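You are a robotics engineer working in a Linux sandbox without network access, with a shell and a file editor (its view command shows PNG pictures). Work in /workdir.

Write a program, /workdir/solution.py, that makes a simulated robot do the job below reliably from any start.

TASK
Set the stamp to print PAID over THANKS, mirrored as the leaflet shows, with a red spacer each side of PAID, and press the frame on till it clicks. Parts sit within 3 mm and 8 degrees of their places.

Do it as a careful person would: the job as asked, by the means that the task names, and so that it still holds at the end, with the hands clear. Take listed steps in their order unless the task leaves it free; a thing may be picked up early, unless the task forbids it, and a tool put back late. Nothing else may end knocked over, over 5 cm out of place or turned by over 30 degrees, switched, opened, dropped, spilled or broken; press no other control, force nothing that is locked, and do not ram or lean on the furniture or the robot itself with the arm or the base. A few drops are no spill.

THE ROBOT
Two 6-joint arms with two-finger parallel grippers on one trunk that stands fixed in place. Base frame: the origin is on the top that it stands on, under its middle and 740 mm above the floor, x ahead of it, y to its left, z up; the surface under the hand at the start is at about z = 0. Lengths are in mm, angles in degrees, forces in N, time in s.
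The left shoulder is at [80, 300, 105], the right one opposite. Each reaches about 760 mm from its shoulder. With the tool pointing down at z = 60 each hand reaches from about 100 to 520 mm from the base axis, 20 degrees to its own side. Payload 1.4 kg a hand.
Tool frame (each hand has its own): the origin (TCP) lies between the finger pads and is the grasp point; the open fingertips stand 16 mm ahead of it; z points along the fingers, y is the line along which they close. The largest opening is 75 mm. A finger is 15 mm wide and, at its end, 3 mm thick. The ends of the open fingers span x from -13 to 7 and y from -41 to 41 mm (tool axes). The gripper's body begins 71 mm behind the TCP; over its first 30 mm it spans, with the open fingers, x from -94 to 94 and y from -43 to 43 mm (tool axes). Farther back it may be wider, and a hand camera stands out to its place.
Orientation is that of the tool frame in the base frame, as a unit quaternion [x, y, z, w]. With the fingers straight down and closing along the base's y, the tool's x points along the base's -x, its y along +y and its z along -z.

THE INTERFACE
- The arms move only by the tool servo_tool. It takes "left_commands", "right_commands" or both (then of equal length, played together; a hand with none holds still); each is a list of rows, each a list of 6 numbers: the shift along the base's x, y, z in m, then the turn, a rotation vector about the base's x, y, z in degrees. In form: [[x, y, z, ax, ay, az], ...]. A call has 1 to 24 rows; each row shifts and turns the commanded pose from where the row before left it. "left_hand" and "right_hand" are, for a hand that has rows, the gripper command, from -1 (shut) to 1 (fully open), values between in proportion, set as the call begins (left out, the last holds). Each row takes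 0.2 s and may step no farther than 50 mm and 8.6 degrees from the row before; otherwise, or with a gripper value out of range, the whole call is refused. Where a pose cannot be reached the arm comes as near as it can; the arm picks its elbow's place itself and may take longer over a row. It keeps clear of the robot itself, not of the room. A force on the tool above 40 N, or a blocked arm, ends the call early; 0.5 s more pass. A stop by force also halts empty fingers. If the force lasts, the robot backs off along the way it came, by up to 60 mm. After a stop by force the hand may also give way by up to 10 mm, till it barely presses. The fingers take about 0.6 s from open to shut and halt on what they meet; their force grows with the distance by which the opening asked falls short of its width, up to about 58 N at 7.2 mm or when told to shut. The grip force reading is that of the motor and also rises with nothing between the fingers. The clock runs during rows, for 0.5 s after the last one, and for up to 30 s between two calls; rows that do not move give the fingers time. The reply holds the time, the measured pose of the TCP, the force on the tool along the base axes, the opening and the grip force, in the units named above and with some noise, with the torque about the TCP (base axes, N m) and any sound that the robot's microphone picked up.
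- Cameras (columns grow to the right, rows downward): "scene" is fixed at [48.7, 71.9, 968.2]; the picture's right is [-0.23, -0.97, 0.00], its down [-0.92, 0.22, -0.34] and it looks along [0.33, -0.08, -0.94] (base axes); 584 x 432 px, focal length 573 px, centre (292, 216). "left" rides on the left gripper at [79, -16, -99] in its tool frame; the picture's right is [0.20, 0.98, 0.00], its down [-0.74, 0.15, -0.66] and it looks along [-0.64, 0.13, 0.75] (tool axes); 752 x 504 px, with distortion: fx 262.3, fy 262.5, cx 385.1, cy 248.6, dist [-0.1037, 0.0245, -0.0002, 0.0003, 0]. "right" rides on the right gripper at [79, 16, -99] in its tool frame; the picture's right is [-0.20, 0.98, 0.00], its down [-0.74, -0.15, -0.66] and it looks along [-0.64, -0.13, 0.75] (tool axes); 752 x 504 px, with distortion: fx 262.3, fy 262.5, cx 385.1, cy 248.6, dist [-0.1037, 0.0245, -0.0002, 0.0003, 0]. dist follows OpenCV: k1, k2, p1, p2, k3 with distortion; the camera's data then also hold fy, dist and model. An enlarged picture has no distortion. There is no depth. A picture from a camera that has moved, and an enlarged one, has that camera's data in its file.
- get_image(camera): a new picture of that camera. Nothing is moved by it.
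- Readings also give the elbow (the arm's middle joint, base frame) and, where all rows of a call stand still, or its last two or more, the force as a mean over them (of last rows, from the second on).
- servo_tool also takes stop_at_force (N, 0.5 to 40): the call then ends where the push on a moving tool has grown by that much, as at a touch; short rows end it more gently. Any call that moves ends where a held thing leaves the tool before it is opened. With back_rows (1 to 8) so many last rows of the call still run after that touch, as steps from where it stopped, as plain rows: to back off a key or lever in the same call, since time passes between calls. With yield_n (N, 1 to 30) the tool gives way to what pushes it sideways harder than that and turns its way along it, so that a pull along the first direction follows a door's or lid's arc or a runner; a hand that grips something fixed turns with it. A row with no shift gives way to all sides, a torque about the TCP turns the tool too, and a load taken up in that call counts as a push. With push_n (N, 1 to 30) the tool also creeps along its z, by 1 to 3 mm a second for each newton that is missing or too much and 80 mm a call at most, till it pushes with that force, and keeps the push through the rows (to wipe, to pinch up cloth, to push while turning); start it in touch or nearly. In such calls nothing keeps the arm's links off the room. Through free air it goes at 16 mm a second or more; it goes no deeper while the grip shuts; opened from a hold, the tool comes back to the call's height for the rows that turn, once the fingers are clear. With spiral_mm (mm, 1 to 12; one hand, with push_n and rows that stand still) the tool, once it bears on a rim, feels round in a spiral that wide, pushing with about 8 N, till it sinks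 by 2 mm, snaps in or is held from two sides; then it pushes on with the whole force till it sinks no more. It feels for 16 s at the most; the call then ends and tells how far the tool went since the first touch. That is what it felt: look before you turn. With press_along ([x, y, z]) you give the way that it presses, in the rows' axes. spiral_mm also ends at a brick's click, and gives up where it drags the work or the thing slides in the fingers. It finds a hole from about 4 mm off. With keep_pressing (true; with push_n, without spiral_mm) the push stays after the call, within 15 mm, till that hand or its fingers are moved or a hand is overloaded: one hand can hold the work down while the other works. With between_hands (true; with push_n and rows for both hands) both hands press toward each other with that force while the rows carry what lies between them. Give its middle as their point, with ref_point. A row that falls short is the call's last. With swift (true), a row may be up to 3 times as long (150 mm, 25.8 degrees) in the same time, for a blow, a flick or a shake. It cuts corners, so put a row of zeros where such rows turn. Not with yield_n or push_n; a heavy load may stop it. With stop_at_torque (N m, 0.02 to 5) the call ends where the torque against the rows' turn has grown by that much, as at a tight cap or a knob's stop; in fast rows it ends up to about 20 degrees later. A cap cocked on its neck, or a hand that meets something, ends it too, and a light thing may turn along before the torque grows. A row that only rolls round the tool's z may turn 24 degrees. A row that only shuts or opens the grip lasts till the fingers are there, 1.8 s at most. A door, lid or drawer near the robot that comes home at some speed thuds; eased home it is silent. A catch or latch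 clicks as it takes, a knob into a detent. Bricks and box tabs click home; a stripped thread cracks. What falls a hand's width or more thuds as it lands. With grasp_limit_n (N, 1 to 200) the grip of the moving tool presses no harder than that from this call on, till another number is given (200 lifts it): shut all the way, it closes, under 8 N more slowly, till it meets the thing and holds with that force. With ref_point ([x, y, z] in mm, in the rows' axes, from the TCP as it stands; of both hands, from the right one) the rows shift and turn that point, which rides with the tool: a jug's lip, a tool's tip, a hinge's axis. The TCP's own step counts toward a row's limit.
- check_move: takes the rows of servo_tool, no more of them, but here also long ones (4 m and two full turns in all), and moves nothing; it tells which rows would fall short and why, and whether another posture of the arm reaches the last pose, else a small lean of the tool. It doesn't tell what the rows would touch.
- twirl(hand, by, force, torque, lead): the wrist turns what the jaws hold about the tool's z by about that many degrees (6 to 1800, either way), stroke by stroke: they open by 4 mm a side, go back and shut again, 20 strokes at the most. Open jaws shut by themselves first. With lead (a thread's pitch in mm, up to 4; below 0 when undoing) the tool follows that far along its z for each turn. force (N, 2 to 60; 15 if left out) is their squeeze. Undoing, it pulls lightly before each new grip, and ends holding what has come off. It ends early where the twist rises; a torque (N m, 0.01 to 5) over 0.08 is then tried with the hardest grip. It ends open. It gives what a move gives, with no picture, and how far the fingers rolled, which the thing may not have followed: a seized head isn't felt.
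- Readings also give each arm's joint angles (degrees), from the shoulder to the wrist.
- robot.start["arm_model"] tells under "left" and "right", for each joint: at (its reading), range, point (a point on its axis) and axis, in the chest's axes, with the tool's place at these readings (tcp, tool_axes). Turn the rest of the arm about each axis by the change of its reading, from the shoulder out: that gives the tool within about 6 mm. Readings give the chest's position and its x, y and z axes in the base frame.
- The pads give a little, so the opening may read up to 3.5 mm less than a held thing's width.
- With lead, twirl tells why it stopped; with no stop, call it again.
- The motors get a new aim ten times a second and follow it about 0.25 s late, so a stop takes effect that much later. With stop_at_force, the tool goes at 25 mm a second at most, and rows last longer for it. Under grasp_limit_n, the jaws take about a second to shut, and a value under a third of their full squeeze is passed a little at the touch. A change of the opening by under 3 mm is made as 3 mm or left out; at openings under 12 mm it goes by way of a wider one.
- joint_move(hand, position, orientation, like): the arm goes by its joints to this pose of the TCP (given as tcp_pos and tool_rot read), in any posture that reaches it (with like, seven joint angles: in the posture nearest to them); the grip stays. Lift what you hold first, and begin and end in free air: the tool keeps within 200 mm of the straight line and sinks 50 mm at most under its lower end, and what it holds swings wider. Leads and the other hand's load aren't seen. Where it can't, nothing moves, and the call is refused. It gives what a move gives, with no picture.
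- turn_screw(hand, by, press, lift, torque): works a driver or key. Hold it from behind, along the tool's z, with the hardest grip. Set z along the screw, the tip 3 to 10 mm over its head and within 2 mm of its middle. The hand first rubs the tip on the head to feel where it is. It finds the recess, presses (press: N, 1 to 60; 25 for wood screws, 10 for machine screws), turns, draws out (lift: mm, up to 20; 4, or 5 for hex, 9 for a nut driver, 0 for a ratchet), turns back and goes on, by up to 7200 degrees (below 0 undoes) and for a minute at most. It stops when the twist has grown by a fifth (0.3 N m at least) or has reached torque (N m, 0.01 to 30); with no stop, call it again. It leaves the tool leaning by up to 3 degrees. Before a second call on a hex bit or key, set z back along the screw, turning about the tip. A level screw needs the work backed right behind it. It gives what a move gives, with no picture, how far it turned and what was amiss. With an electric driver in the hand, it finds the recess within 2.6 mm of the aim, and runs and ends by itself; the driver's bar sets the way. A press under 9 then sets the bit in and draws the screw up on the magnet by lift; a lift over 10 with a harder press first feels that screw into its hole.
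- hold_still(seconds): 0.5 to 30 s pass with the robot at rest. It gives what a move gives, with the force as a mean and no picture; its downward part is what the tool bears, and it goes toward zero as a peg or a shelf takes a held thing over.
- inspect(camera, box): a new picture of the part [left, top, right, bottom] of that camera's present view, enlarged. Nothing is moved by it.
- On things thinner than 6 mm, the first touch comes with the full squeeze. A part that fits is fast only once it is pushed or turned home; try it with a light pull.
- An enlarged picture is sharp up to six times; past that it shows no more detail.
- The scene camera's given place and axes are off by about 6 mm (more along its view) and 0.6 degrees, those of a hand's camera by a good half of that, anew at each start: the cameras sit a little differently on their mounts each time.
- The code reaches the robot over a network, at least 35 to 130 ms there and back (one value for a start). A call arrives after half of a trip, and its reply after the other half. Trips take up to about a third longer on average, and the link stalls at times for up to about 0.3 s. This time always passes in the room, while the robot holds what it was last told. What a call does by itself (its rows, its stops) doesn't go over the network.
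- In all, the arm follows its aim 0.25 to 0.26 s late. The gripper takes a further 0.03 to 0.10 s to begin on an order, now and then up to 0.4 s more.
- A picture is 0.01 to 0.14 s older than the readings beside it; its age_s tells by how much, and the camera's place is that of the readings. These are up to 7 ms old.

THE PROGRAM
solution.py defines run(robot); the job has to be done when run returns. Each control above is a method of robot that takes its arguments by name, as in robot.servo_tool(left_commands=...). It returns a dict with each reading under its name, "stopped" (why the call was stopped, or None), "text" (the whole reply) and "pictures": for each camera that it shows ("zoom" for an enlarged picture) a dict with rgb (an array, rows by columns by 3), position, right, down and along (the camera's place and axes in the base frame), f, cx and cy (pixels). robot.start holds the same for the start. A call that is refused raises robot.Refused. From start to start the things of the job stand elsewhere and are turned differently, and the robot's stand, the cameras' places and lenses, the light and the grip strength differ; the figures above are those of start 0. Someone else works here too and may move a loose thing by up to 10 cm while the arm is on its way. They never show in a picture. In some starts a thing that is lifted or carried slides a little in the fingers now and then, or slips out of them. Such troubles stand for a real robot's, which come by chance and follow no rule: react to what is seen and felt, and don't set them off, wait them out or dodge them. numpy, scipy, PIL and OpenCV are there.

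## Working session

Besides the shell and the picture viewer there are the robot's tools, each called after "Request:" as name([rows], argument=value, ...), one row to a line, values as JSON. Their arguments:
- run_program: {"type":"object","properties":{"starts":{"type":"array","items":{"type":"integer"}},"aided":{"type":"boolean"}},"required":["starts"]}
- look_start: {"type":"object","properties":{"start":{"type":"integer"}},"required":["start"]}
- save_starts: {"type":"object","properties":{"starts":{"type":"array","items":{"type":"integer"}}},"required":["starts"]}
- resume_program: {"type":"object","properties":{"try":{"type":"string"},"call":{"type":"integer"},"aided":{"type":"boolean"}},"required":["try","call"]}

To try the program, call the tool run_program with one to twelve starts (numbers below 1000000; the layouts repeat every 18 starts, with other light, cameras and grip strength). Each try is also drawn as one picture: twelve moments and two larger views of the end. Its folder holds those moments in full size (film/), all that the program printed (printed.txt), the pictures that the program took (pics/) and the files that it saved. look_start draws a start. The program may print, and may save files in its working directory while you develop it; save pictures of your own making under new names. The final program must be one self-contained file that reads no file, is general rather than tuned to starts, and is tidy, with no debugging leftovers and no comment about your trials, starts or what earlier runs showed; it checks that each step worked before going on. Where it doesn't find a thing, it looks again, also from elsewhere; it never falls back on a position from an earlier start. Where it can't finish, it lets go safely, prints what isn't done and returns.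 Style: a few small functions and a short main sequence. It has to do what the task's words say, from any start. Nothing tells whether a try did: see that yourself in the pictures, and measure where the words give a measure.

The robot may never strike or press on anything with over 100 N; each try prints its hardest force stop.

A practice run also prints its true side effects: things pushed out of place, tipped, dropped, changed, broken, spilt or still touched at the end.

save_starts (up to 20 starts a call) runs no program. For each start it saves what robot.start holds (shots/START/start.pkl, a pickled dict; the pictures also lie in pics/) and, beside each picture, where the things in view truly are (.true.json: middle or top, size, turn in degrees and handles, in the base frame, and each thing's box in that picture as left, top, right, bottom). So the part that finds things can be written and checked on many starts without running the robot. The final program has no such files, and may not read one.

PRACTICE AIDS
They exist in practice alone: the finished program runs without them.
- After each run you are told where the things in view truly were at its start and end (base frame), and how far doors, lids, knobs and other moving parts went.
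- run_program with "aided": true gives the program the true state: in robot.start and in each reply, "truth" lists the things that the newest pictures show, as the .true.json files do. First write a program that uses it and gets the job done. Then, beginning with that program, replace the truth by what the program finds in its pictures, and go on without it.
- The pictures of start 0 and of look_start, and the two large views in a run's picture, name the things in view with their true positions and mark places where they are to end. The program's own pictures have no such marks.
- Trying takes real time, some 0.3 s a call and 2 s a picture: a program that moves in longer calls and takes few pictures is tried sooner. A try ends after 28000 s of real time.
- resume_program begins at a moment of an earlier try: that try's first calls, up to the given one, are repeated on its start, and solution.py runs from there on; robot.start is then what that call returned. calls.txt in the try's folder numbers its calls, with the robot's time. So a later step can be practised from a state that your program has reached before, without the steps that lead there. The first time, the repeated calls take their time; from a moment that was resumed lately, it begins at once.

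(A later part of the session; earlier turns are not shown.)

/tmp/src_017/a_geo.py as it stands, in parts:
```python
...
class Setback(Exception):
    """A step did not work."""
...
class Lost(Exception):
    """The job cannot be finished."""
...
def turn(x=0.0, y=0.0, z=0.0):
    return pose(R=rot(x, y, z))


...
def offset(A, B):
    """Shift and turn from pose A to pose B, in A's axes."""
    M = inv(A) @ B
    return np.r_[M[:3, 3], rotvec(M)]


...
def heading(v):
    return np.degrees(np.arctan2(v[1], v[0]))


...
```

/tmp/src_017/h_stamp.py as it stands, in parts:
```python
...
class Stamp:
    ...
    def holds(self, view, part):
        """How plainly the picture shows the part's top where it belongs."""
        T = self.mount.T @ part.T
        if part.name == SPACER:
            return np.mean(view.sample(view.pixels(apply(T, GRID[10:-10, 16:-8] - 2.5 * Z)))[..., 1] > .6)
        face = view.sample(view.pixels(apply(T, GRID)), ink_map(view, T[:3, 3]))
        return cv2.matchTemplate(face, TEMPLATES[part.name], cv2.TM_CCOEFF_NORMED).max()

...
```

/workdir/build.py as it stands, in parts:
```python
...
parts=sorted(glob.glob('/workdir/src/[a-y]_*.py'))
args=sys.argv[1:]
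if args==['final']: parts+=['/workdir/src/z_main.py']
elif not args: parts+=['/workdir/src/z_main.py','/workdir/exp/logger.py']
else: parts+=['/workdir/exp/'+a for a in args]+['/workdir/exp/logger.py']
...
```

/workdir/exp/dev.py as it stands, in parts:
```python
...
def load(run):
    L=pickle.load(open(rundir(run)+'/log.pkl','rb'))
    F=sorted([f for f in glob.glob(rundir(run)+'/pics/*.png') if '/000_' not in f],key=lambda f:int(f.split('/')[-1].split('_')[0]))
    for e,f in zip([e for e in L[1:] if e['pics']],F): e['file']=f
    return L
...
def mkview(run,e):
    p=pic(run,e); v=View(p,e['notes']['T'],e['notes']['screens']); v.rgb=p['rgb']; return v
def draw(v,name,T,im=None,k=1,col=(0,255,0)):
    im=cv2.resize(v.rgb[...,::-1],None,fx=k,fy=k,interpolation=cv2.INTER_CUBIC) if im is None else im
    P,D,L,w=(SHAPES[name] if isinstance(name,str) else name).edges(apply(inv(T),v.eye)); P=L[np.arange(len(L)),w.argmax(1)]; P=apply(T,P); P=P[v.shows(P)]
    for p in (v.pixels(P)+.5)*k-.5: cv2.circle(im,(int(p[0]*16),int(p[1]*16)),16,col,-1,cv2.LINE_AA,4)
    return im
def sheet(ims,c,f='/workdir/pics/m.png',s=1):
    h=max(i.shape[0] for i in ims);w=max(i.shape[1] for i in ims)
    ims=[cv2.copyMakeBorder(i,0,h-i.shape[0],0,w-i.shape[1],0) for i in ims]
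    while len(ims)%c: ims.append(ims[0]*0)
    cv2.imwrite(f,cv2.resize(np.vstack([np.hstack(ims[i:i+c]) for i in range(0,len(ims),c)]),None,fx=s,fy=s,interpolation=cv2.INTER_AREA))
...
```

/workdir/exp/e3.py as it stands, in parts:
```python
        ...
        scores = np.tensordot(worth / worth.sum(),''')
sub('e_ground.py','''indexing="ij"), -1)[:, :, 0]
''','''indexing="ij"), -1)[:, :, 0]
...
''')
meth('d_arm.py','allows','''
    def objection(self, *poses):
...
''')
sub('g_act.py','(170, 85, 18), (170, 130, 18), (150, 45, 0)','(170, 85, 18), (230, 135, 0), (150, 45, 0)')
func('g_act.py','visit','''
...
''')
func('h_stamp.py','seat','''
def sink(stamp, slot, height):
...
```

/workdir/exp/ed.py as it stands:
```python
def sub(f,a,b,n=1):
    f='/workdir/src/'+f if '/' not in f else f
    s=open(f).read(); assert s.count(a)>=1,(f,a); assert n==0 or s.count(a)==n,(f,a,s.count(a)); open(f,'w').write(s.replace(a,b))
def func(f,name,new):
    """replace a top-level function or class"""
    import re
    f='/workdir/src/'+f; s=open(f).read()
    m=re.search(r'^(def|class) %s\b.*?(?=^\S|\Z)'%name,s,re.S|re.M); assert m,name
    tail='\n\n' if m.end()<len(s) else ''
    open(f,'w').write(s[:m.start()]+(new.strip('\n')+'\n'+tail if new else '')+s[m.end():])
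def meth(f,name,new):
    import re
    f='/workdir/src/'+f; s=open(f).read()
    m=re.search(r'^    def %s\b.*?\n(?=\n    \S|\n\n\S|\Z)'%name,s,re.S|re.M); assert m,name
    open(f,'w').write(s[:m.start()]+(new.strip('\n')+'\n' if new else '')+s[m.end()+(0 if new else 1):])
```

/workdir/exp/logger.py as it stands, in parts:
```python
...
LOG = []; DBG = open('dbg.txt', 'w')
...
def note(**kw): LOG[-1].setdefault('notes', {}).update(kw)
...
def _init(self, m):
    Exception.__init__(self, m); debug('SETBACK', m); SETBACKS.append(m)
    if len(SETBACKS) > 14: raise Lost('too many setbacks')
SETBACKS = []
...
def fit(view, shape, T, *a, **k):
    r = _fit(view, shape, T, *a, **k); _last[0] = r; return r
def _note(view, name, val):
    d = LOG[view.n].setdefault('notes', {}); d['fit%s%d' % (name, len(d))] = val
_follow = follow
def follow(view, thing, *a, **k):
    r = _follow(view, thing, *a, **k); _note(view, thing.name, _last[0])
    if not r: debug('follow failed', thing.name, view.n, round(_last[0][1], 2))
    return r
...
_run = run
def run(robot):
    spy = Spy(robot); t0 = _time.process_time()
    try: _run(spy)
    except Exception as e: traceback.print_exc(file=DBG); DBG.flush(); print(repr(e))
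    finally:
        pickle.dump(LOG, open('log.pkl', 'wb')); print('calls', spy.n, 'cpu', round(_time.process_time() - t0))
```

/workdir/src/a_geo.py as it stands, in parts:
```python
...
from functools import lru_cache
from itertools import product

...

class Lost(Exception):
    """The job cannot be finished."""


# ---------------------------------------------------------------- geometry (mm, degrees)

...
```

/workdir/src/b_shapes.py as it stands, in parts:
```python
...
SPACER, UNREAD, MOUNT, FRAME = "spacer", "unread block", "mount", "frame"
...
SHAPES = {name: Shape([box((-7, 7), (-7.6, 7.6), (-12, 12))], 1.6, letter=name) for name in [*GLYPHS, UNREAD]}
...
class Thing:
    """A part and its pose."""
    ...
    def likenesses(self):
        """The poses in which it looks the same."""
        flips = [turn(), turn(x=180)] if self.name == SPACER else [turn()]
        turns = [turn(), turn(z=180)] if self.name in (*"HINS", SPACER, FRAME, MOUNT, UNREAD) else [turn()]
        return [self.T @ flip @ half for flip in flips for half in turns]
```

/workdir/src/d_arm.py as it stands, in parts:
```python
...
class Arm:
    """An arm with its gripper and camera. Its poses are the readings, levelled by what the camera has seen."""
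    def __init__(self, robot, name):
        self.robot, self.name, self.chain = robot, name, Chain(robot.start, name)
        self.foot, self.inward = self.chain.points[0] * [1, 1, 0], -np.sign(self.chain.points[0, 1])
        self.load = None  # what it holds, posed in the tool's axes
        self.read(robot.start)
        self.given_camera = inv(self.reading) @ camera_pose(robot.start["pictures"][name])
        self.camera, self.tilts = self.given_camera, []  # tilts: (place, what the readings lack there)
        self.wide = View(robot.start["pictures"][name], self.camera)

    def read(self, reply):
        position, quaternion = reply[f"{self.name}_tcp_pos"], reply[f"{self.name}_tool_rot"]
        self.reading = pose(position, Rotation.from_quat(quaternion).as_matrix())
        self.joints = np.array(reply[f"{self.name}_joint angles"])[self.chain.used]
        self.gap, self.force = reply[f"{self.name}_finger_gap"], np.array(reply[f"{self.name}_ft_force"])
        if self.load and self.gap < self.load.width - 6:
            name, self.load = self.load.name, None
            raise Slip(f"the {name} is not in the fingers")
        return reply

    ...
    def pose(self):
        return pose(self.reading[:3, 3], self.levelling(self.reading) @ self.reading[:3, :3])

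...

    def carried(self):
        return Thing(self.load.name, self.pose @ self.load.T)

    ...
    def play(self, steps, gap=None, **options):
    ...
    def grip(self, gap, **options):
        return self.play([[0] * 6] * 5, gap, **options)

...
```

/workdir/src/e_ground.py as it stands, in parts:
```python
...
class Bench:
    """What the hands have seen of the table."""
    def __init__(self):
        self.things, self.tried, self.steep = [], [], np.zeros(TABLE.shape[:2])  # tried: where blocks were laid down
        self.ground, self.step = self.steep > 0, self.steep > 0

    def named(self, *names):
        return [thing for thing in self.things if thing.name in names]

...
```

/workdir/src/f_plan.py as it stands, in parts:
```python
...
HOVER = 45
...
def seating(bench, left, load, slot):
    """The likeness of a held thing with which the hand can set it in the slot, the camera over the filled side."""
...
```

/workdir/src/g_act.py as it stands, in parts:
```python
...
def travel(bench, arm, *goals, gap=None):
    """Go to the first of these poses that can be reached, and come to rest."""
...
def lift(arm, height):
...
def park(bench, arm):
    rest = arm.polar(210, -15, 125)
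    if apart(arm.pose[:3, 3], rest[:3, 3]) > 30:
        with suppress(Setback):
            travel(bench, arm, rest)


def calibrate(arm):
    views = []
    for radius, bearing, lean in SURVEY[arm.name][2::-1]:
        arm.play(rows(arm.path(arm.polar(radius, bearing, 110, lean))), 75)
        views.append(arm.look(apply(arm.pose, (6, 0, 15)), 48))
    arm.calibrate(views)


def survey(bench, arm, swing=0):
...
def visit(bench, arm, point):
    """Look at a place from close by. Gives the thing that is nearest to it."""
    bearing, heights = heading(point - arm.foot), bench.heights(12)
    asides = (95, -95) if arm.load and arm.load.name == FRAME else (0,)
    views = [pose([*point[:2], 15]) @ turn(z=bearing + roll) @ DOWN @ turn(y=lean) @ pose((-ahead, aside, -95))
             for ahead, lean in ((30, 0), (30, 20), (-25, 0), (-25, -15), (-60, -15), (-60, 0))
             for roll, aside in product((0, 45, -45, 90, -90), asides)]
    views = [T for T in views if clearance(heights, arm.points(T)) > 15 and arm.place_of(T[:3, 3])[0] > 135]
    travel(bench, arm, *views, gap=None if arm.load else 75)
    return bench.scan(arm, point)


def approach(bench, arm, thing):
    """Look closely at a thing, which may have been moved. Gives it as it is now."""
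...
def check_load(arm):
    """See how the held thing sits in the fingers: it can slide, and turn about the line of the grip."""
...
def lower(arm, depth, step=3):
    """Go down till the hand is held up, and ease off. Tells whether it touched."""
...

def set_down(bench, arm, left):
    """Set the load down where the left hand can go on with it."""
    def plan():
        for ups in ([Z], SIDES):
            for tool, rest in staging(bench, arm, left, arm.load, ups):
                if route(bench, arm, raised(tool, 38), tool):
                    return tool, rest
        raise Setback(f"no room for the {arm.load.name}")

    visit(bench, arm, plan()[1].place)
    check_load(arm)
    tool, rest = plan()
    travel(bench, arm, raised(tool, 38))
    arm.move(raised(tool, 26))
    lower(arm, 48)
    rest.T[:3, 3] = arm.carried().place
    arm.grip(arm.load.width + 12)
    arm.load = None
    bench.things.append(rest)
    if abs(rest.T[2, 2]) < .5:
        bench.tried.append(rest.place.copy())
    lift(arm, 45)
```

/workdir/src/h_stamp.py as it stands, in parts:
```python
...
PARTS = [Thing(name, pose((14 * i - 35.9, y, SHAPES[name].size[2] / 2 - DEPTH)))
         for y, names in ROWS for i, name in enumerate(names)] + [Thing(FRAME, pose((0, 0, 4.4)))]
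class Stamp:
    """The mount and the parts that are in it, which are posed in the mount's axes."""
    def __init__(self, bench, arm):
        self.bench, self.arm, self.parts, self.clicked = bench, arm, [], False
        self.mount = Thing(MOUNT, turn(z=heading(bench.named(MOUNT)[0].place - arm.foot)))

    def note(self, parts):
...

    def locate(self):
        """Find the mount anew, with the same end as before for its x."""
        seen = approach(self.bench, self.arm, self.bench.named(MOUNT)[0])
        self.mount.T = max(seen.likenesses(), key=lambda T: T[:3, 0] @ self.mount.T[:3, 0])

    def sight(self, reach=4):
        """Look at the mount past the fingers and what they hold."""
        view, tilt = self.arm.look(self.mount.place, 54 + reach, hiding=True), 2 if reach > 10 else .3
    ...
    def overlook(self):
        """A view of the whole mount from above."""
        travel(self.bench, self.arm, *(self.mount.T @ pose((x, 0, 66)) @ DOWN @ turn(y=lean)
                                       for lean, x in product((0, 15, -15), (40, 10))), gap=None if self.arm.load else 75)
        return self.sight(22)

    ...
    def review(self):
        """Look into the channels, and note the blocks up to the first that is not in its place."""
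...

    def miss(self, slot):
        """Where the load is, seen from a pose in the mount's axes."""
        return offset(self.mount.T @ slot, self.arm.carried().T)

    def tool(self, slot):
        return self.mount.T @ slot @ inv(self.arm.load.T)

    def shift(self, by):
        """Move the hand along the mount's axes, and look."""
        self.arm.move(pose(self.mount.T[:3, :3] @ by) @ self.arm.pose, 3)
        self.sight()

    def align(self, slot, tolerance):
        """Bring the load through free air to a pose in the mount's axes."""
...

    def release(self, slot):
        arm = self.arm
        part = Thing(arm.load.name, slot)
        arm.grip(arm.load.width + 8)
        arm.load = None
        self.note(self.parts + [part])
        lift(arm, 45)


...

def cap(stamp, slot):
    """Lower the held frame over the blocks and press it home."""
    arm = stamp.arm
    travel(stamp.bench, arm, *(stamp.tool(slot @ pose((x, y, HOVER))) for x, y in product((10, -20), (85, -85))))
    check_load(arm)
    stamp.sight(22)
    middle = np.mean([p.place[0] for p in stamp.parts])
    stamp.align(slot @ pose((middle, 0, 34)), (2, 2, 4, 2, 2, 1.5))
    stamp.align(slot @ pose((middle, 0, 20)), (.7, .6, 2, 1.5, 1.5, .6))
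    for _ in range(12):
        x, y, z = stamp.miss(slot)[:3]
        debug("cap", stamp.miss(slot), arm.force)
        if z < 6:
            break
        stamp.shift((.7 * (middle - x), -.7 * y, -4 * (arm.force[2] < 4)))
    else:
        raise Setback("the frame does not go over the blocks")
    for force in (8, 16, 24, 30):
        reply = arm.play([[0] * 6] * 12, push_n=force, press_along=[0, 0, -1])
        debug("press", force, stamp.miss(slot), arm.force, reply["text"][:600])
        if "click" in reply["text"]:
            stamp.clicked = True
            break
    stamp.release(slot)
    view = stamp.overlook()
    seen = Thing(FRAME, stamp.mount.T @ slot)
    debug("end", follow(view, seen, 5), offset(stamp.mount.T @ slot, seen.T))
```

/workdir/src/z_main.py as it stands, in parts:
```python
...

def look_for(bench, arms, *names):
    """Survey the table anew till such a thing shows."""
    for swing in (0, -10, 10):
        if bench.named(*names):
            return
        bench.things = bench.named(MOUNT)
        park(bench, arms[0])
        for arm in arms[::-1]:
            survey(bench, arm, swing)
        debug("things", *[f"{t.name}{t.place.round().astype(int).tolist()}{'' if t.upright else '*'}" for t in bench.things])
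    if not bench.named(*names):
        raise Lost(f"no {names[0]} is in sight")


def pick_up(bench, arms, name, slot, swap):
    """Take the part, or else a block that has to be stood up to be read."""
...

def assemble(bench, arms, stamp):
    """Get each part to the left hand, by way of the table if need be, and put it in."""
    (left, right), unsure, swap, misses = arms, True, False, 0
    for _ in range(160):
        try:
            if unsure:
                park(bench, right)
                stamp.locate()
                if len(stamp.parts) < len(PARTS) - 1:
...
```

View /workdir/runs/022_start0/film.png

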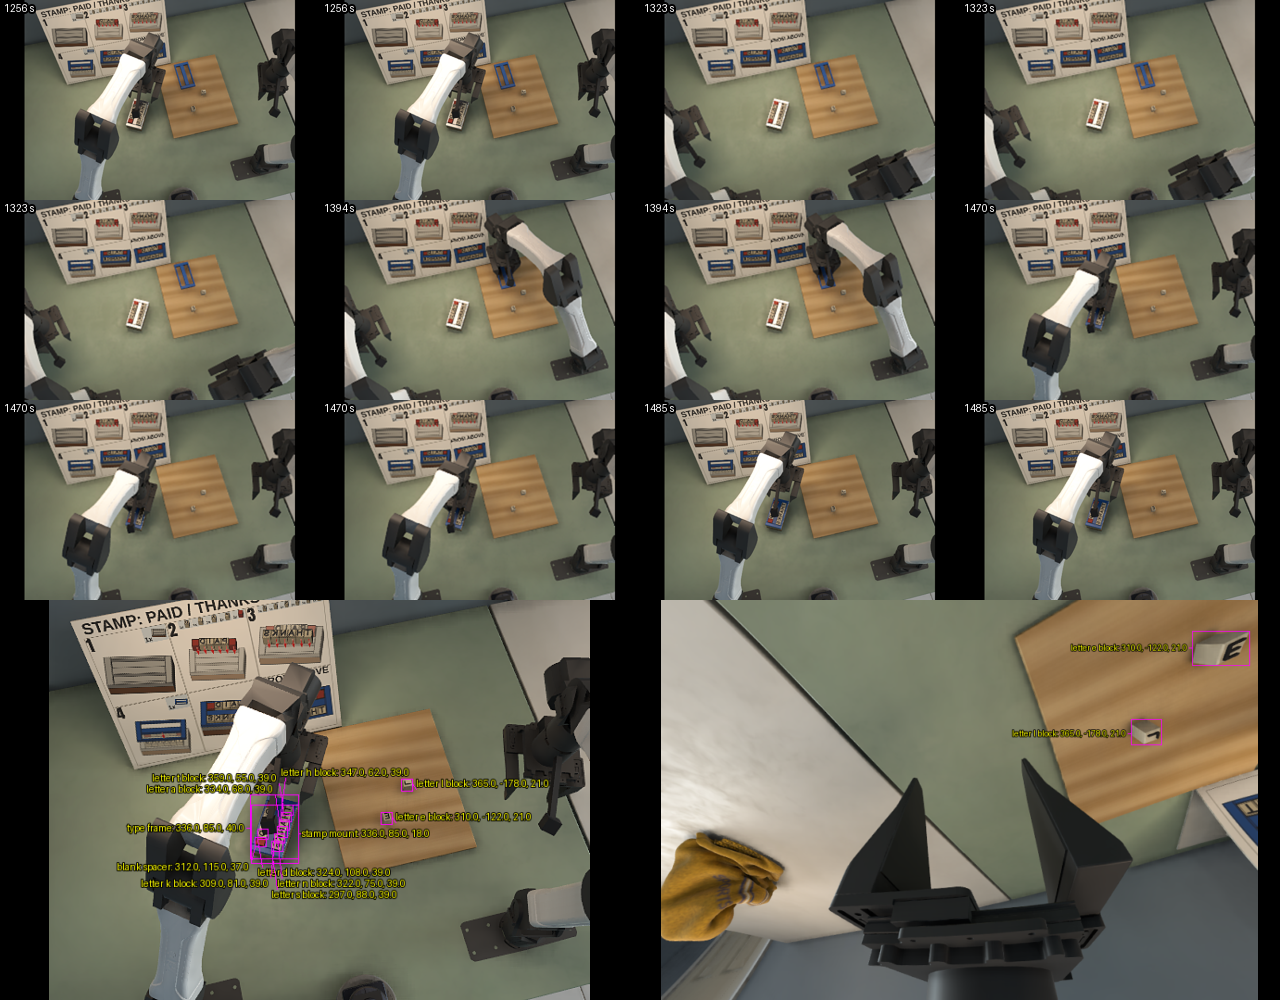

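```bash
cd /workdir; python - <<'E'
import pickle
L=pickle.load(open('runs/022_start0/log.pkl','rb'))
base=set(L[150].keys())
for e in L:
    ex={k:v for k,v in e.items() if k not in ('text','args','kind','n','pics','notes','truth','stopped','clock') and not k.startswith(('left_','right_','chest','arm_model'))}
    if ex: print(e['n'],e['kind'],str(ex)[:300])
print(L[190]['text'])
for e in L[184:]:
    t=[x for x in (e.get('truth') or []) if 'frame' in x['name'] or 'mount' in x['name']]
    print(e['n'],e['kind'],[{k:v for k,v in x.items() if k not in('box',)} for x in t])
E
ls runs/022_start0; tail -20 runs/022_start0/calls.txt | cut -c1-200
```

```text
1 servo_tool {"left joints allow a turn about the tool's z of": [120.0, -120.0]}
2 inspect {'2.58 times; it has an f, cx and cy of its own': ''}
3 servo_tool {"left joints allow a turn about the tool's z of": [120.0, -120.0]}
4 inspect {'2.58 times; it has an f, cx and cy of its own': ''}
5 servo_tool {"left joints allow a turn about the tool's z of": [120.0, -120.0]}
6 inspect {'2.58 times; it has an f, cx and cy of its own': ''}
7 check_move {'every row is in reach': ''}
8 servo_tool {"left joints allow a turn about the tool's z of": [120.0, -120.0]}
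9 servo_tool {"right joints allow a turn about the tool's z of": [120.0, -120.0]}
10 inspect {'2.57 times; it has an f, cx and cy of its own': ''}
11 servo_tool {"right joints allow a turn about the tool's z of": [120.0, -120.0]}
12 inspect {'2.57 times; it has an f, cx and cy of its own': ''}
13 servo_tool {"right joints allow a turn about the tool's z of": [120.0, -120.0]}
14 inspect {'2.57 times; it has an f, cx and cy of its own': ''}
15 check_move {'every row is in reach': ''}
16 servo_tool {"right joints allow a turn about the tool's z of": [120.0, -120.0]}
17 check_move {'every row is in reach': ''}
18 servo_tool {"right joints allow a turn about the tool's z of": [120.0, -120.0]}
19 get_image {'taken': ''}
20 inspect {'5.07 times; it has an f, cx and cy of its own': ''}
21 inspect {'3.88 times; it has an f, cx and cy of its own': ''}
22 inspect {'2.93 times; it has an f, cx and cy of its own': ''}
23 check_move {'every row is in reach': ''}
24 servo_tool {"right joints allow a turn about the tool's z of": [120.0, -120.0]}
25 get_image {'taken': ''}
26 inspect {'5.29 times; it has an f, cx and cy of its own': ''}
27 check_move {'every row is in reach': ''}
28 servo_tool {"right joints allow a turn about the tool's z of": [120.0, -120.0]}
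29 get_image {'taken': ''}
30 inspect {'5.70 times; it has an f, cx and cy of its own': ''}
31 check_move {'every row is in reach': ''}
32 servo_tool {"right joints allow a turn about the tool's z of": [120.0, -120.0]}
33 get_image {'taken': ''}
34 inspect {'2.45 times; it has an f, cx and cy of its own': ''}
35 inspect {'2.08 times; it has an f, cx and cy of its own': ''}
36 check_move {'every row is in reach': ''}
37 servo_tool {"right joints allow a turn about the tool's z of": [120.0, -120.0]}
38 get_image {'taken': ''}
39 inspect {'2.19 times; it has an f, cx and cy of its own': ''}
40 check_move {'every row is in reach': ''}
41 servo_tool {"right joints allow a turn about the tool's z of": [120.0, -120.0]}
42 get_image {'taken': ''}
43 inspect {'2.12 times; it has an f, cx and cy of its own': ''}
44 check_move {'every row is in reach': ''}
45 servo_tool {"right joints allow a turn about the tool's z of": [120.0, -130.0]}
46 get_image {'taken': ''}
47 inspect {'4.92 times; it has an f, cx and cy of its own': ''}
48 check_move {'every row is in reach': ''}
49 servo_tool {"right joints allow a turn about the tool's z of": [130.0, -120.0]}
50 get_image {'taken': ''}
51 inspect {'2.18 times; it has an f, cx and cy of its own': ''}
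52 inspect {'2.18 times; it has an f, cx and cy of its own': ''}
53 check_move {'every row is in reach': ''}
54 servo_tool {"right joints allow a turn about the tool's z of": [120.0, -120.0]}
55 get_image {'taken': ''}
56 check_move {'every row is in reach': ''}
57 servo_tool {"right joints allow a turn about the tool's z of": [130.0, -130.0]}
58 servo_tool {"right joints allow a turn about the tool's z of": [130.0, -120.0]}
59 check_move {'every row is in reach': ''}
60 servo_tool {"left joints allow a turn about the tool's z of": [120.0, -120.0]}
61 get_image {'taken': ''}
62 check_move {'every row is in reach': ''}
63 servo_tool {"left joints allow a turn about the tool's z of": [120.0, -120.0]}
64 get_image {'taken': ''}
65 inspect {'2.08 times; it has an f, cx and cy of its own': ''}
66 check_move {'every row is in reach': ''}
67 servo_tool {"left joints allow a turn about the tool's z of": [120.0, -120.0]}
68 get_image {'taken': ''}
69 inspect {'5.52 times; it has an f, cx and cy of its own': ''}
70 inspect {'5.52 times; it has an f, cx and cy of its own': ''}
71 check_move {'every row is in reach': ''}
72 servo_tool {"left joints allow a turn about the tool's z of": [120.0, -120.0]}
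73 get_image {'taken': ''}
74 check_move {'every row is in reach': ''}
75 servo_tool {"left joints allow a turn about the tool's z of": [120.0, -120.0]}
76 get_image {'taken': ''}
77 check_move {'every row is in reach': ''}
78 servo_tool {"left joints allow a turn about the tool's z of": [130.0, -130.0]}
79 servo_tool {"left joints allow a turn about the tool's z of": [130.0, -130.0]}
80 get_image {'taken': ''}
81 check_move {'every row is in reach': ''}
82 servo_tool {"left joints allow a turn about the tool's z of": [130.0, -130.0]}
83 get_image {'taken': ''}
84 check_move {'every row is in reach': ''}
85 servo_tool {"left joints allow a turn about the tool's z of": [130.0, -120.0]}
86 check_move {'every row is in reach': ''}
87 servo_tool {"left joints allow a turn about the tool's z of": [120.0, -120.0]}
88 get_image {'taken': ''}
89 inspect {'1.63 times; it has an f, cx and cy of its own': ''}
90 check_move {'every row is in reach': ''}
91 servo_tool {"left joints allow a turn about the tool's z of": [130.0, -110.0]}
92 inspect {'1.69 times; it has an f, cx and cy of its own': ''}
93 check_move {'every row is in reach': ''}
94 servo_tool {"left joints allow a turn about the tool's z of": [130.0, -120.0]}
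95 check_move {'every row is in reach': ''}
96 servo_tool {"right joints allow a turn about the tool's z of": [200.0, -30.0]}
97 get_image {'taken': ''}
98 inspect {'2.18 times; it has an f, cx and cy of its own': ''}
99 check_move {'every row is in reach': ''}
100 check_move {'every row is in reach': ''}
101 servo_tool {"right joints allow a turn about the tool's z of": [100.0, -140.0]}
102 inspect {'1.63 times; it has an f, cx and cy of its own': ''}
103 servo_tool {"right joints allow a turn about the tool's z of": [100.0, -140.0]}
104 inspect {'1.94 times; it has an f, cx and cy of its own': ''}
105 servo_tool {"right joints allow a turn about the tool's z of": [100.0, -140.0]}
106 inspect {'1.77 times; it has an f, cx and cy of its own': ''}
107 servo_tool {"right joints allow a turn about the tool's z of": [100.0, -140.0]}
108 servo_tool {"right joints allow a turn about the tool's z of": [100.0, -140.0]}
109 servo_tool {"right joints allow a turn about the tool's z of": [100.0, -140.0]}
110 inspect {'1.75 times; it has an f, cx and cy of its own': ''}
111 check_move {'every row is in reach': ''}
112 check_move {'every row is in reach': ''}
113 servo_tool {"right joints allow a turn about the tool's z of": [130.0, -100.0]}
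114 get_image {'taken': ''}
115 inspect {'4.04 times; it has an f, cx and cy of its own': ''}
116 inspect {'1.75 times; it has an f, cx and cy of its own': ''}
117 check_move {'every row is in reach': ''}
118 check_move {'every row is in reach': ''}
119 servo_tool {"right joints allow a turn about the tool's z of": [120.0, -120.0]}
120 servo_tool {"right joints allow a turn about the tool's z of": [120.0, -120.0]}
121 servo_tool {"right joints allow a turn about the tool's z of": [120.0, -120.0]}
122 servo_tool {"right joints allow a turn about the tool's z of": [120.0, -120.0]}
123 servo_tool {"right joints allow a turn about the tool's z of": [120.0, -120.0]}
124 servo_tool {"right joints allow a turn about the tool's z of": [120.0, -120.0]}
125 servo_tool {"right joints allow a turn about the tool's z of": [120.0, -120.0]}
126 servo_tool {"right joints allow a turn about the tool's z of": [120.0, -120.0]}
127 servo_tool {"right joints allow a turn about the tool's z of": [120.0, -120.0]}
128 servo_tool {"right joints allow a turn about the tool's z of": [120.0, -120.0]}
129 servo_tool {"right joints allow a turn about the tool's z of": [120.0, -120.0]}
130 servo_tool {"right joints allow a turn about the tool's z of": [120.0, -120.0]}
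131 servo_tool {"right joints allow a turn about the tool's z of": [120.0, -120.0]}
132 servo_tool {"right joints allow a turn about the tool's z of": [120.0, -120.0]}
133 servo_tool {"right joints allow a turn about the tool's z of": [120.0, -120.0]}
134 check_move {'every row is in reach': ''}
135 servo_tool {"right joints allow a turn about the tool's z of": [120.0, -120.0]}
136 check_move {'every row is in reach': ''}
137 servo_tool {"left joints allow a turn about the tool's z of": [120.0, -120.0]}
138 get_image {'taken': ''}
139 inspect {'2.16 times; it has an f, cx and cy of its own': ''}
140 inspect {'4.94 times; it has an f, cx and cy of its own': ''}
141 check_move {'every row is in reach': ''}
142 check_move {'every row is in reach': ''}
143 check_move {'every row is in reach': ''}
144 servo_tool {"left joints allow a turn about the tool's z of": [80.0, -160.0]}
145 inspect {'1.55 times; it has an f, cx and cy of its own': ''}
146 servo_tool {"left joints allow a turn about the tool's z of": [80.0, -160.0]}
147 inspect {'1.89 times; it has an f, cx and cy of its own': ''}
148 servo_tool {"left joints allow a turn about the tool's z of": [80.0, -160.0]}
149 inspect {'1.71 times; it has an f, cx and cy of its own': ''}
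150 servo_tool {"left joints allow a turn about the tool's z of": [80.0, -160.0]}
151 servo_tool {"left joints allow a turn about the tool's z of": [80.0, -160.0]}
152 servo_tool {"left joints allow a turn about the tool's z of": [80.0, -160.0]}
153 servo_tool {"left joints allow a turn about the tool's z of": [80.0, -160.0]}
154 inspect {'1.65 times; it has an f, cx and cy of its own': ''}
155 check_move {'every row is in reach': ''}
156 check_move {'every row is in reach': ''}
157 servo_tool {"left joints allow a turn about the tool's z of": [110.0, -120.0]}
158 servo_tool {"left joints allow a turn about the tool's z of": [110.0, -120.0]}
159 inspect {'1.64 times; it has an f, cx and cy of its own': ''}
160 inspect {'1.85 times; it has an f, cx and cy of its own': ''}
161 servo_tool {"left joints allow a turn about the tool's z of": [130.0, -110.0]}
162 inspect {'2.34 times; it has an f, cx and cy of its own': ''}
163 servo_tool {"left joints allow a turn about the tool's z of": [130.0, -110.0]}
164 inspect {'2.38 times; it has an f, cx and cy of its own': ''}
165 servo_tool {"left joints allow a turn about the tool's z of": [130.0, -110.0]}
166 inspect {'2.22 times; it has an f, cx and cy of its own': ''}
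167 servo_tool {"left joints allow a turn about the tool's z of": [130.0, -110.0]}
168 inspect {'2.18 times; it has an f, cx and cy of its own': ''}
169 servo_tool {"left joints allow a turn about the tool's z of": [130.0, -110.0]}
170 inspect {'2.18 times; it has an f, cx and cy of its own': ''}
171 servo_tool {"left joints allow a turn about the tool's z of": [130.0, -110.0]}
172 inspect {'2.17 times; it has an f, cx and cy of its own': ''}
173 servo_tool {"left joints allow a turn about the tool's z of": [130.0, -110.0]}
174 inspect {'2.16 times; it has an f, cx and cy of its own': ''}
175 servo_tool {"left joints allow a turn about the tool's z of": [130.0, -110.0]}
176 inspect {'2.17 times; it has an f, cx and cy of its own': ''}
177 servo_tool {"left joints allow a turn about the tool's z of": [130.0, -110.0]}
178 inspect {'2.22 times; it has an f, cx and cy of its own': ''}
179 servo_tool {"left joints allow a turn about the tool's z of": [130.0, -110.0]}
180 inspect {'2.20 times; it has an f, cx and cy of its own': ''}
181 servo_tool {"left joints allow a turn about the tool's z of": [130.0, -110.0]}
182 inspect {'2.16 times; it has an f, cx and cy of its own': ''}
183 servo_tool {"left joints allow a turn about the tool's z of": [130.0, -110.0]}
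184 inspect {'2.10 times; it has an f, cx and cy of its own': ''}
185 servo_tool {"left joints allow a turn about the tool's z of": [130.0, -110.0]}
186 inspect {'2.05 times; it has an f, cx and cy of its own': ''}
187 servo_tool {"left joints allow a turn about the tool's z of": [130.0, -110.0], 'heard': 'snap'}
188 servo_tool {"left joints allow a turn about the tool's z of": [130.0, -110.0]}
189 servo_tool {"left joints allow a turn about the tool's z of": [130.0, -110.0]}
190 servo_tool {"left joints allow a turn about the tool's z of": [130.0, -110.0]}
191 servo_tool {"left joints allow a turn about the tool's z of": [130.0, -110.0]}
192 servo_tool {"left joints allow a turn about the tool's z of": [130.0, -110.0]}
193 servo_tool {"left joints allow a turn about the tool's z of": [130.0, -110.0]}
194 check_move {'every row is in reach': ''}
195 servo_tool {"left joints allow a turn about the tool's z of": [130.0, -110.0]}
196 inspect {'1.71 times; it has an f, cx and cy of its own': ''}
clock: 1478.9
left_tcp_pos: [338.1, 80.8, 47.8]
left_tool_rot: [0.257, 0.966, -0.006, 0.038]
left_ft_force: [-0.7, -1.3, 29.1]
left_mean force: [-0.88, -2.02, 27.5]
left_wrist_torque: [0.92, -0.05, 0.04]
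left_finger_gap: 57.0
left_finger_force: 57.5
left_joint angles: [37.8, 25.3, 0.0, 90.6, 59.8, 91.1, 7.8]
left_elbow: [165.0, 219.0, 344.0]
right_tcp_pos: [262.9, -352.0, 127.3]
right_tool_rot: [0.128, 0.991, -0.002, 0.028]
right_ft_force: [-0.7, 0.4, -0.2]
right_mean force: [-0.37, 0.01, -0.22]
right_wrist_torque: [0.02, 0.01, -0.01]
right_finger_gap: 69.9
right_finger_force: 0.0
right_joint angles: [-14.6, -7.0, 0.0, 110.1, 73.6, 89.8, 0.1]
right_elbow: [48.1, -297.1, 366.9]
left joints allow a turn about the tool's z of: [130.0, -110.0]
chest position: [-0.1, 0.1, 104.9]
chest axes: [[1.0, 0.0, 0.0003], [0.0, 1.0, 0.0001], [-0.0003, -0.0001, 1.0]]
184 inspect [{'name': 'stamp mount', 'centre': [336.0, 84.0, 18.0], 'size': [108.0, 58.0, 35.0], 'yaw': -28.0, 'tilt': 0, 'foot_top_z': [0.0, 35.0]}, {'name': 'type frame', 'centre': [336.0, 84.0, 45.0], 'size': [108.0, 58.0, 9.0], 'yaw': 152.0, 'tilt': 1, 'foot_top_z': [40.0, 51.0]}]
185 servo_tool [{'name': 'stamp mount', 'centre': [336.0, 84.0, 18.0], 'size': [108.0, 58.0, 35.0], 'yaw': -28.0, 'tilt': 0, 'foot_top_z': [0.0, 35.0]}, {'name': 'type frame', 'centre': [336.0, 85.0, 42.0], 'size': [108.0, 58.0, 9.0], 'yaw': 152.0, 'tilt': 1, 'foot_top_z': [36.0, 48.0]}]
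186 inspect [{'name': 'stamp mount', 'centre': [336.0, 84.0, 18.0], 'size': [108.0, 58.0, 35.0], 'yaw': -28.0, 'tilt': 0, 'foot_top_z': [0.0, 35.0]}, {'name': 'type frame', 'centre': [336.0, 85.0, 42.0], 'size': [108.0, 58.0, 9.0], 'yaw': 152.0, 'tilt': 1, 'foot_top_z': [36.0, 48.0]}]
187 servo_tool [{'name': 'stamp mount', 'centre': [336.0, 85.0, 18.0], 'size': [108.0, 58.0, 35.0], 'yaw': -28.0, 'tilt': 1, 'foot_top_z': [0.0, 36.0]}, {'name': 'type frame', 'centre': [336.0, 85.0, 40.0], 'size': [108.0, 58.0, 9.0], 'yaw': 152.0, 'tilt': 1, 'foot_top_z': [35.0, 45.0]}]
188 servo_tool [{'name': 'stamp mount', 'centre': [336.0, 85.0, 18.0], 'size': [108.0, 58.0, 35.0], 'yaw': -28.0, 'tilt': 1, 'foot_top_z': [0.0, 36.0]}, {'name': 'type frame', 'centre': [336.0, 85.0, 40.0], 'size': [108.0, 58.0, 9.0], 'yaw': 152.0, 'tilt': 1, 'foot_top_z': [35.0, 45.0]}]
189 servo_tool [{'name': 'stamp mount', 'centre': [336.0, 85.0, 18.0], 'size': [108.0, 58.0, 35.0], 'yaw': -28.0, 'tilt': 0, 'foot_top_z': [0.0, 35.0]}, {'name': 'type frame', 'centre': [336.0, 85.0, 40.0], 'size': [108.0, 58.0, 9.0], 'yaw': 152.0, 'tilt': 1, 'foot_top_z': [35.0, 45.0]}]
190 servo_tool [{'name': 'stamp mount', 'centre': [336.0, 85.0, 18.0], 'size': [108.0, 58.0, 35.0], 'yaw': -28.0, 'tilt': 0, 'foot_top_z': [0.0, 35.0]}, {'name': 'type frame', 'centre': [336.0, 85.0, 40.0], 'size': [108.0, 58.0, 9.0], 'yaw': 152.0, 'tilt': 1, 'foot_top_z': [35.0, 45.0]}]
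191 servo_tool [{'name': 'stamp mount', 'centre': [336.0, 85.0, 18.0], 'size': [108.0, 58.0, 35.0], 'yaw': -28.0, 'tilt': 0, 'foot_top_z': [0.0, 35.0]}, {'name': 'type frame', 'centre': [336.0, 85.0, 40.0], 'size': [108.0, 58.0, 9.0], 'yaw': 152.0, 'tilt': 0, 'foot_top_z': [35.0, 44.0]}]
192 servo_tool [{'name': 'stamp mount', 'centre': [336.0, 85.0, 18.0], 'size': [108.0, 58.0, 35.0], 'yaw': -28.0, 'tilt': 0, 'foot_top_z': [0.0, 35.0]}, {'name': 'type frame', 'centre': [336.0, 85.0, 40.0], 'size': [108.0, 58.0, 9.0], 'yaw': 152.0, 'tilt': 0, 'foot_top_z': [35.0, 44.0]}]
193 servo_tool [{'name': 'stamp mount', 'centre': [336.0, 85.0, 18.0], 'size': [108.0, 58.0, 35.0], 'yaw': -28.0, 'tilt': 0, 'foot_top_z': [0.0, 35.0]}, {'name': 'type frame', 'centre': [336.0, 85.0, 40.0], 'size': [108.0, 58.0, 9.0], 'yaw': 152.0, 'tilt': 0, 'foot_top_z': [35.0, 44.0]}]
194 check_move [{'name': 'stamp mount', 'centre': [336.0, 85.0, 18.0], 'size': [108.0, 58.0, 35.0], 'yaw': -28.0, 'tilt': 0, 'foot_top_z': [0.0, 35.0]}, {'name': 'type frame', 'centre': [336.0, 85.0, 40.0], 'size': [108.0, 58.0, 9.0], 'yaw': 152.0, 'tilt': 0, 'foot_top_z': [35.0, 44.0]}]
195 servo_tool [{'name': 'stamp mount', 'centre': [336.0, 85.0, 18.0], 'size': [108.0, 58.0, 35.0], 'yaw': -28.0, 'tilt': 0, 'foot_top_z': [0.0, 35.0]}, {'name': 'type frame', 'centre': [336.0, 85.0, 40.0], 'size': [108.0, 58.0, 9.0], 'yaw': 152.0, 'tilt': 0, 'foot_top_z': [35.0, 44.0]}]
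196 inspect [{'name': 'stamp mount', 'centre': [336.0, 85.0, 18.0], 'size': [108.0, 58.0, 35.0], 'yaw': -28.0, 'tilt': 0, 'foot_top_z': [0.0, 35.0]}, {'name': 'type frame', 'centre': [336.0, 85.0, 40.0], 'size': [108.0, 58.0, 9.0], 'yaw': 152.0, 'tilt': 0, 'foot_top_z': [35.0, 44.0]}]
calls.txt
dbg.txt
film
film.png
log.pkl
pics
printed.txt
solution.py
1549 1460.9 s servo_tool
1550 1461.0 s inspect
1551 1462.3 s servo_tool
1552 1462.4 s inspect
1553 1463.7 s servo_tool
1554 1463.8 s inspect
1555 1465.1 s servo_tool
1556 1465.2 s inspect
1557 1466.5 s servo_tool
1558 1466.6 s inspect
1559 1470.0 s servo_tool
1560 1473.0 s servo_tool
1561 1475.9 s servo_tool
1562 1478.9 s servo_tool
1563 1480.7 s servo_tool
1564 1481.8 s servo_tool
1565 1482.8 s servo_tool
1566 1482.9 s check_move
1567 1484.9 s servo_tool
1568 1484.9 s inspect
```

```bash
cd /workdir; python - <<'E'
import pickle,glob,json,collections
for f in sorted(glob.glob('runs/01[3-9]_*/log.pkl')):
    L=pickle.load(open(f,'rb'))
    s=[(e['n'],e['heard']) for e in L if 'heard' in e]
    if s: print(f[5:-8],s[:8])
for s in range(18):
    f=glob.glob(f'shots/{s}/pics/*scene*.true.json')[0]
    t=json.load(open(f)); t=t if isinstance(t,list) else t.get('things',t)
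    print(s,[(x['name'][7],x['tilt']) for x in t if x['name'][:8] in('letter l','letter e')],sum(x['tilt']>45 for x in t if 'letter' in x['name'] or 'spacer' in x['name']),end='; ')
E
du -sh runs; df -h /workdir | tail -1
```

```text
0 [('l', 0)] 2; 1 [('l', 0)] 2; 2 [('l', 0), ('e', 0)] 3; 3 [('l', 0)] 1; 4 [('l', 0), ('e', 0)] 1; 5 [('l', 0)] 2; 6 [('l', 0)] 2; 7 [('l', 0)] 3; 8 [('l', 0)] 3; 9 [('l', 0)] 0; 10 [('l', 0)] 2; 11 [('l', 0)] 3; 12 [('l', 0), ('e', 0)] 2; 13 [('l', 0)] 2; 14 [('l', 0)] 2; 15 [('l', 0)] 2; 16 [('l', 0)] 2; 17 [('l', 0)] 2; 3.5G	runs
/dev/vda        252G  5.0G   77G   7% /
```

```bash
cd /workdir; cat exp/dev.py exp/show.py exp/calls.py
```

```text
import pickle,glob,time,sys,json
import numpy as np
np.set_printoptions(suppress=True,precision=2,linewidth=220)
for f in sorted(glob.glob('/workdir/src/[a-y]_*.py')): exec(compile(open(f).read(),f,'exec'))
import os
if os.path.exists('/workdir/pics/m.png'): os.remove('/workdir/pics/m.png')
def rundir(run):
    a,_,b=str(run).partition(':'); return glob.glob(f'/workdir/runs/{int(a):03d}_start{b or "*"}')[0]
def load(run):
    L=pickle.load(open(rundir(run)+'/log.pkl','rb'))
    F=sorted([f for f in glob.glob(rundir(run)+'/pics/*.png') if '/000_' not in f],key=lambda f:int(f.split('/')[-1].split('_')[0]))
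    for e,f in zip([e for e in L[1:] if e['pics']],F): e['file']=f
    return L
def pic(run,e):
    (c,p),=e['pics'].items(); f=e['file']; return dict(p,rgb=np.ascontiguousarray(cv2.imread(f)[...,::-1]))
def mkview(run,e):
    p=pic(run,e); v=View(p,e['notes']['T'],e['notes']['screens']); v.rgb=p['rgb']; return v
def draw(v,name,T,im=None,k=1,col=(0,255,0)):
    im=cv2.resize(v.rgb[...,::-1],None,fx=k,fy=k,interpolation=cv2.INTER_CUBIC) if im is None else im
    P,D,L,w=(SHAPES[name] if isinstance(name,str) else name).edges(apply(inv(T),v.eye)); P=L[np.arange(len(L)),w.argmax(1)]; P=apply(T,P); P=P[v.shows(P)]
    for p in (v.pixels(P)+.5)*k-.5: cv2.circle(im,(int(p[0]*16),int(p[1]*16)),16,col,-1,cv2.LINE_AA,4)
    return im
def sheet(ims,c,f='/workdir/pics/m.png',s=1):
    h=max(i.shape[0] for i in ims);w=max(i.shape[1] for i in ims)
    ims=[cv2.copyMakeBorder(i,0,h-i.shape[0],0,w-i.shape[1],0) for i in ims]
    while len(ims)%c: ims.append(ims[0]*0)
    cv2.imwrite(f,cv2.resize(np.vstack([np.hstack(ims[i:i+c]) for i in range(0,len(ims),c)]),None,fx=s,fy=s,interpolation=cv2.INTER_AREA))
def tname(t):
    n=t['name']; return SPACER if 'spacer' in n else n[7].upper() if n.startswith('letter') else MOUNT if 'mount' in n else FRAME if 'frame' in n else None
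def rd(e,h): return pose(e[h+'_tcp_pos'],Rotation.from_quat(e[h+'_tool_rot']).as_matrix())
# show.py run n1 n2 ... : pictures with noted fits
from dev import *
run=sys.argv[1]; L=load(run); a=sys.argv[2:]; s=.5; c=4
ns=[]
for x in a:
    if x.startswith('s='): s=float(x[2:])
    elif x.startswith('c='): c=int(x[2:])
    elif '-' in x: lo,hi=map(int,x.split('-')); ns+=[e['n'] for e in L[lo:hi+1] if 'T' in e.get('notes',{})]
    else: ns.append(max(e['n'] for e in L[:int(x)+1] if e['pics']))
ims=[]
for n in ns:
    e=L[n]; v=mkview(run,e); im=np.ascontiguousarray(v.rgb[...,::-1]); txt=str(n)
    for k,val in e['notes'].items():
        if k.startswith('fit'): im=draw(v,k[3:].rstrip('0123456789'),val[0],im); txt+=f' {k[3:9]} {val[1]:.2f}'
    cv2.putText(im,txt,(5,28),0,.9,(0,255,255),2); ims.append(im)
sheet(ims,min(c,len(ims)),s=s)
# calls.py run lo-hi [thing]
from dev import *
L=load(sys.argv[1]); lo,hi=map(int,sys.argv[2].split('-')); who=sys.argv[3:] 
for e in L[lo:hi+1]:
    a=e['args']
    if e['kind']=='servo_tool':
        h='left' if 'left_commands' in a else 'right'
        c=np.array(a[h+'_commands']); print(e['n'],h[0],len(c),(c.sum(0)*[1000,1000,1000,1,1,1]).round(1),'' if a.get(h+'_hand') is None else 'g%.0f'%((a[h+'_hand']+1)*37.5),e[h+'_tcp_pos'],e[h+'_finger_gap'],e[h+'_ft_force'],e['stopped'] or '',[l for l in e['text'].splitlines() if 'sound' in l or 'hear' in l or 'click' in l or 'thud' in l] or '')
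    elif e['kind']=='check_move': print(e['n'],'check',e['text'][:150])
    elif e['pics'] and who and e.get('truth'): print('   ',e['n'],[(tname(t),t['centre'],t['yaw'],t.get('tilt')) for t in e['truth'] if tname(t) in who])
```

```bash
cd /workdir/exp; cat > e4.py <<'E'
from ed import *
sub('d_arm.py','''        self.load = None  # what it holds, posed in the tool's axes
''','''        self.load, self.heard = None, ""  # load: what it holds, posed in the tool's axes
''')
sub('d_arm.py','''        if self.load and self.gap < self.load.width - 6:''','''        self.heard += str(reply.get("heard", ""))
        if self.load and self.gap < self.load.width - 6:''')
sub('d_arm.py','''    def carried(self):''','''    def holds(self, name):
        return bool(self.load) and self.load.name == name

    def carried(self):''')
sub('g_act.py','arm.load and arm.load.name == FRAME else','arm.holds(FRAME) else')
sub('e_ground.py','''        self.ground, self.step = self.steep > 0, self.steep > 0
''','''        self.ground, self.step, self.swings = self.steep > 0, self.steep > 0, cycle((0, -10, 10))
''')
sub('a_geo.py','from itertools import product','from itertools import cycle, product')
sub('a_geo.py','''class Lost(Exception):
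    """The job cannot be finished."""


''','')
sub('h_stamp.py','''        self.bench, self.arm, self.parts, self.clicked = bench, arm, [], False
        self.mount = Thing(MOUNT, turn(z=heading(bench.named(MOUNT)[0].place - arm.foot)))
''','''        self.bench, self.arm, self.parts, self.mount = bench, arm, [], Thing(MOUNT, pose())
''')
meth('h_stamp.py','locate','''
    def locate(self):
        """Find the mount anew. Its x points away from the arm, and keeps to that end once parts are in."""
        seen = approach(self.bench, self.arm, self.bench.named(MOUNT)[0])
        outward = self.mount.T[:3, 0] if self.parts else seen.place - self.arm.foot
        self.mount.T = max(seen.likenesses(), key=lambda T: T[:3, 0] @ outward)
''')
sub('h_stamp.py','''    def miss(self, slot):''','''    def closed(self):
        """Whether the frame is seen to lie flat on the mount."""
        view, place = self.overlook(), self.mount.T @ PARTS[-1].T
        view.screens += [(self.mount.T @ part.T, part.shape.boxes) for part in self.parts[:-1]]
        T, share = fit(view, SHAPES[FRAME], place)
        debug("closed", offset(place, T), share)
        return share > .45 and abs(offset(place, T)).max() < 3

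    def miss(self, slot):''')
func('h_stamp.py','cap','''
def cap(stamp, slot):
    """Lower the held frame over the blocks and press it till it clicks."""
    arm, middle = stamp.arm, np.mean([part.place[0] for part in stamp.parts])
    travel(stamp.bench, arm, *(stamp.tool(slot @ pose((x, y, HOVER))) for x, y in product((10, -20), (85, -85))))
    check_load(arm)
    stamp.sight(22)
    stamp.align(slot @ pose((middle, 0, 34)), (2, 2, 4, 2, 2, 1.5))
    stamp.align(slot @ pose((middle, 0, 20)), (.7, .6, 2, 1.5, 1.5, .6))
    arm.heard = ""
    for _ in range(12):
        x, y, z = stamp.miss(slot)[:3]
        debug("cap", stamp.miss(slot), arm.force)
        if z < 6:
            break
        stamp.shift((.7 * (middle - x), -.7 * y, -4 * (arm.force[2] < 4)))
    else:
        raise Setback("the frame does not go over the blocks")
    for force in (8, 16, 24, 30):
        arm.play([[0] * 6] * 12, push_n=force, press_along=[0, 0, -1])
        debug("press", force, stamp.miss(slot), arm.force, arm.heard)
        if "snap" in arm.heard or "click" in arm.heard:
            return stamp.release(slot)
    raise Setback("the frame did not click")
''')
func('z_main.py','look_for','''
def look_for(bench, arms, *names):
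    """Unless such a thing is known, survey the table anew, from other poses each time."""
    if not bench.named(*names):
        bench.things, swing = bench.named(MOUNT), next(bench.swings)
        park(bench, arms[0])
        for arm in arms[::-1]:
            survey(bench, arm, swing)
        debug("things", *[f"{t.name}{t.place.round().astype(int).tolist()}{'' if t.upright else '*'}" for t in bench.things])
    if not bench.named(*names):
        raise Setback(f"no {names[0]} is in sight")
''')
func('z_main.py','assemble','''
def back_off(arms):
    for arm in arms:
        if arm.pose[2, 3] < 85:
            with suppress(Slip):
                lift(arm, 40)


def fit_next(bench, arms, stamp, unsure):
    """Get the next part to the left hand, by way of the table if need be, and put it in."""
    (left, right), count, swap, misses, setbacks = arms, len(stamp.parts), False, 0, []
    for _ in range(40):
        try:
            if unsure:
                look_for(bench, arms, MOUNT)
                park(bench, right)
                stamp.locate()
                unsure = left.holds(FRAME)
                if not unsure:
                    stamp.review()
            if len(stamp.parts) > count:
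                return
            part, holder = PARTS[len(stamp.parts)], next((arm for arm in arms if arm.load), None)
            place = stamp.mount.T @ part.T
            ready = seating(bench, left, left.load, place) if left.holds(part.name) and misses < 3 else None
            if ready is not None:
                left.load.T, swap, misses = ready, False, misses + 1
                (cap if part.name == FRAME else seat)(stamp, part.T)
                unsure = False
            elif holder:
                set_down(bench, holder, left)
                swap, misses = False, 0
            else:
                pick_up(bench, arms, part.name, place, swap)
        except Setback as setback:
            setbacks.append(setback)
            back_off(arms)
            swap ^= isinstance(setback, OutOfReach)
            unsure = len(stamp.parts) < len(PARTS)
            if len(setbacks) > 8:
                raise
    raise Setback("too many steps were needed")


def withdraw(bench, arms):
    """Set down whatever is still held, and take the hands clear."""
    for arm in arms:
        with suppress(Setback):
            if arm.load:
                set_down(bench, arm, arms[0])
        park(bench, arm)
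        with suppress(Slip):
            if arm.load:
                lower(arm, 150)
                let_go(arm)
''')
func('z_main.py','run','''
def run(robot):
    arms, bench = [Arm(robot, name) for name in ("left", "right")], Bench()
    stamp = Stamp(bench, arms[0])
    try:
        for arm in arms:
            calibrate(arm)
            park(bench, arm)
        while len(stamp.parts) < len(PARTS):
            fit_next(bench, arms, stamp, unsure=not stamp.parts)
        if not stamp.closed():
            raise Setback("the frame has clicked but is not seen to lie flat")
        print("Done: the blocks are in and the frame has clicked.")
    except (Setback, robot.Refused) as reason:
        print(f"Not done: {reason}. Still to go in: {', '.join(part.name for part in PARTS[len(stamp.parts):]) or 'nothing'}.")
    withdraw(bench, arms)
''')
sub('g_act.py','''def set_down(''','''def let_go(arm, spare=12):
    arm.grip(arm.load.width + spare)
    arm.load = None
    lift(arm, 45)


def set_down(''')
sub('g_act.py','''    arm.grip(arm.load.width + 12)
    arm.load = None
    bench.things.append(rest)''','''    let_go(arm)
    bench.things.append(rest)''')
sub('g_act.py','''        bench.tried.append(rest.place.copy())
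    lift(arm, 45)
''','''        bench.tried.append(rest.place.copy())
''')
meth('h_stamp.py','release','''
    def release(self, slot):
        part = Thing(self.arm.load.name, slot)
        let_go(self.arm, 8)
        self.note(self.parts + [part])
''')
sub('/workdir/exp/logger.py',"    if len(SETBACKS) > 14: raise Lost('too many setbacks')","    if len(SETBACKS) > 20: raise RuntimeError('too many setbacks')")
sub('/workdir/exp/logger.py',"    d = LOG[view.n]","    d = LOG[getattr(view, 'n', -1)]")
sub('/workdir/exp/logger.py',"debug('follow failed', thing.name, view.n,","debug('follow failed', thing.name,")
E
python e4.py; cd ..; python build.py; grep -n "Lost" src/*.py; cd exp; python - <<'E'
from dev import *
def debug(*a): print(*a)
L=load('22:0'); e=L[196]; v=mkview('22:0',e)
T=[val for k,val in e['notes'].items() if k.startswith('fit')][0]; print(T[1]); T=T[0]
place=T@PARTS[-1].T
v.screens+=[(T@p.T,p.shape.boxes) for p in PARTS[:-1]]
F,share=fit(v,SHAPES[FRAME],place); print(offset(place,F),share)
sheet([draw(v,FRAME,F),mkview('22:0',L[176]).rgb[...,::-1].copy()],2)
E
```

```text
1405 lines
0.6898713318385409
[-0.36 -2.35  2.06 -3.65 -0.17 -0.04] 0.35782149305470395
```

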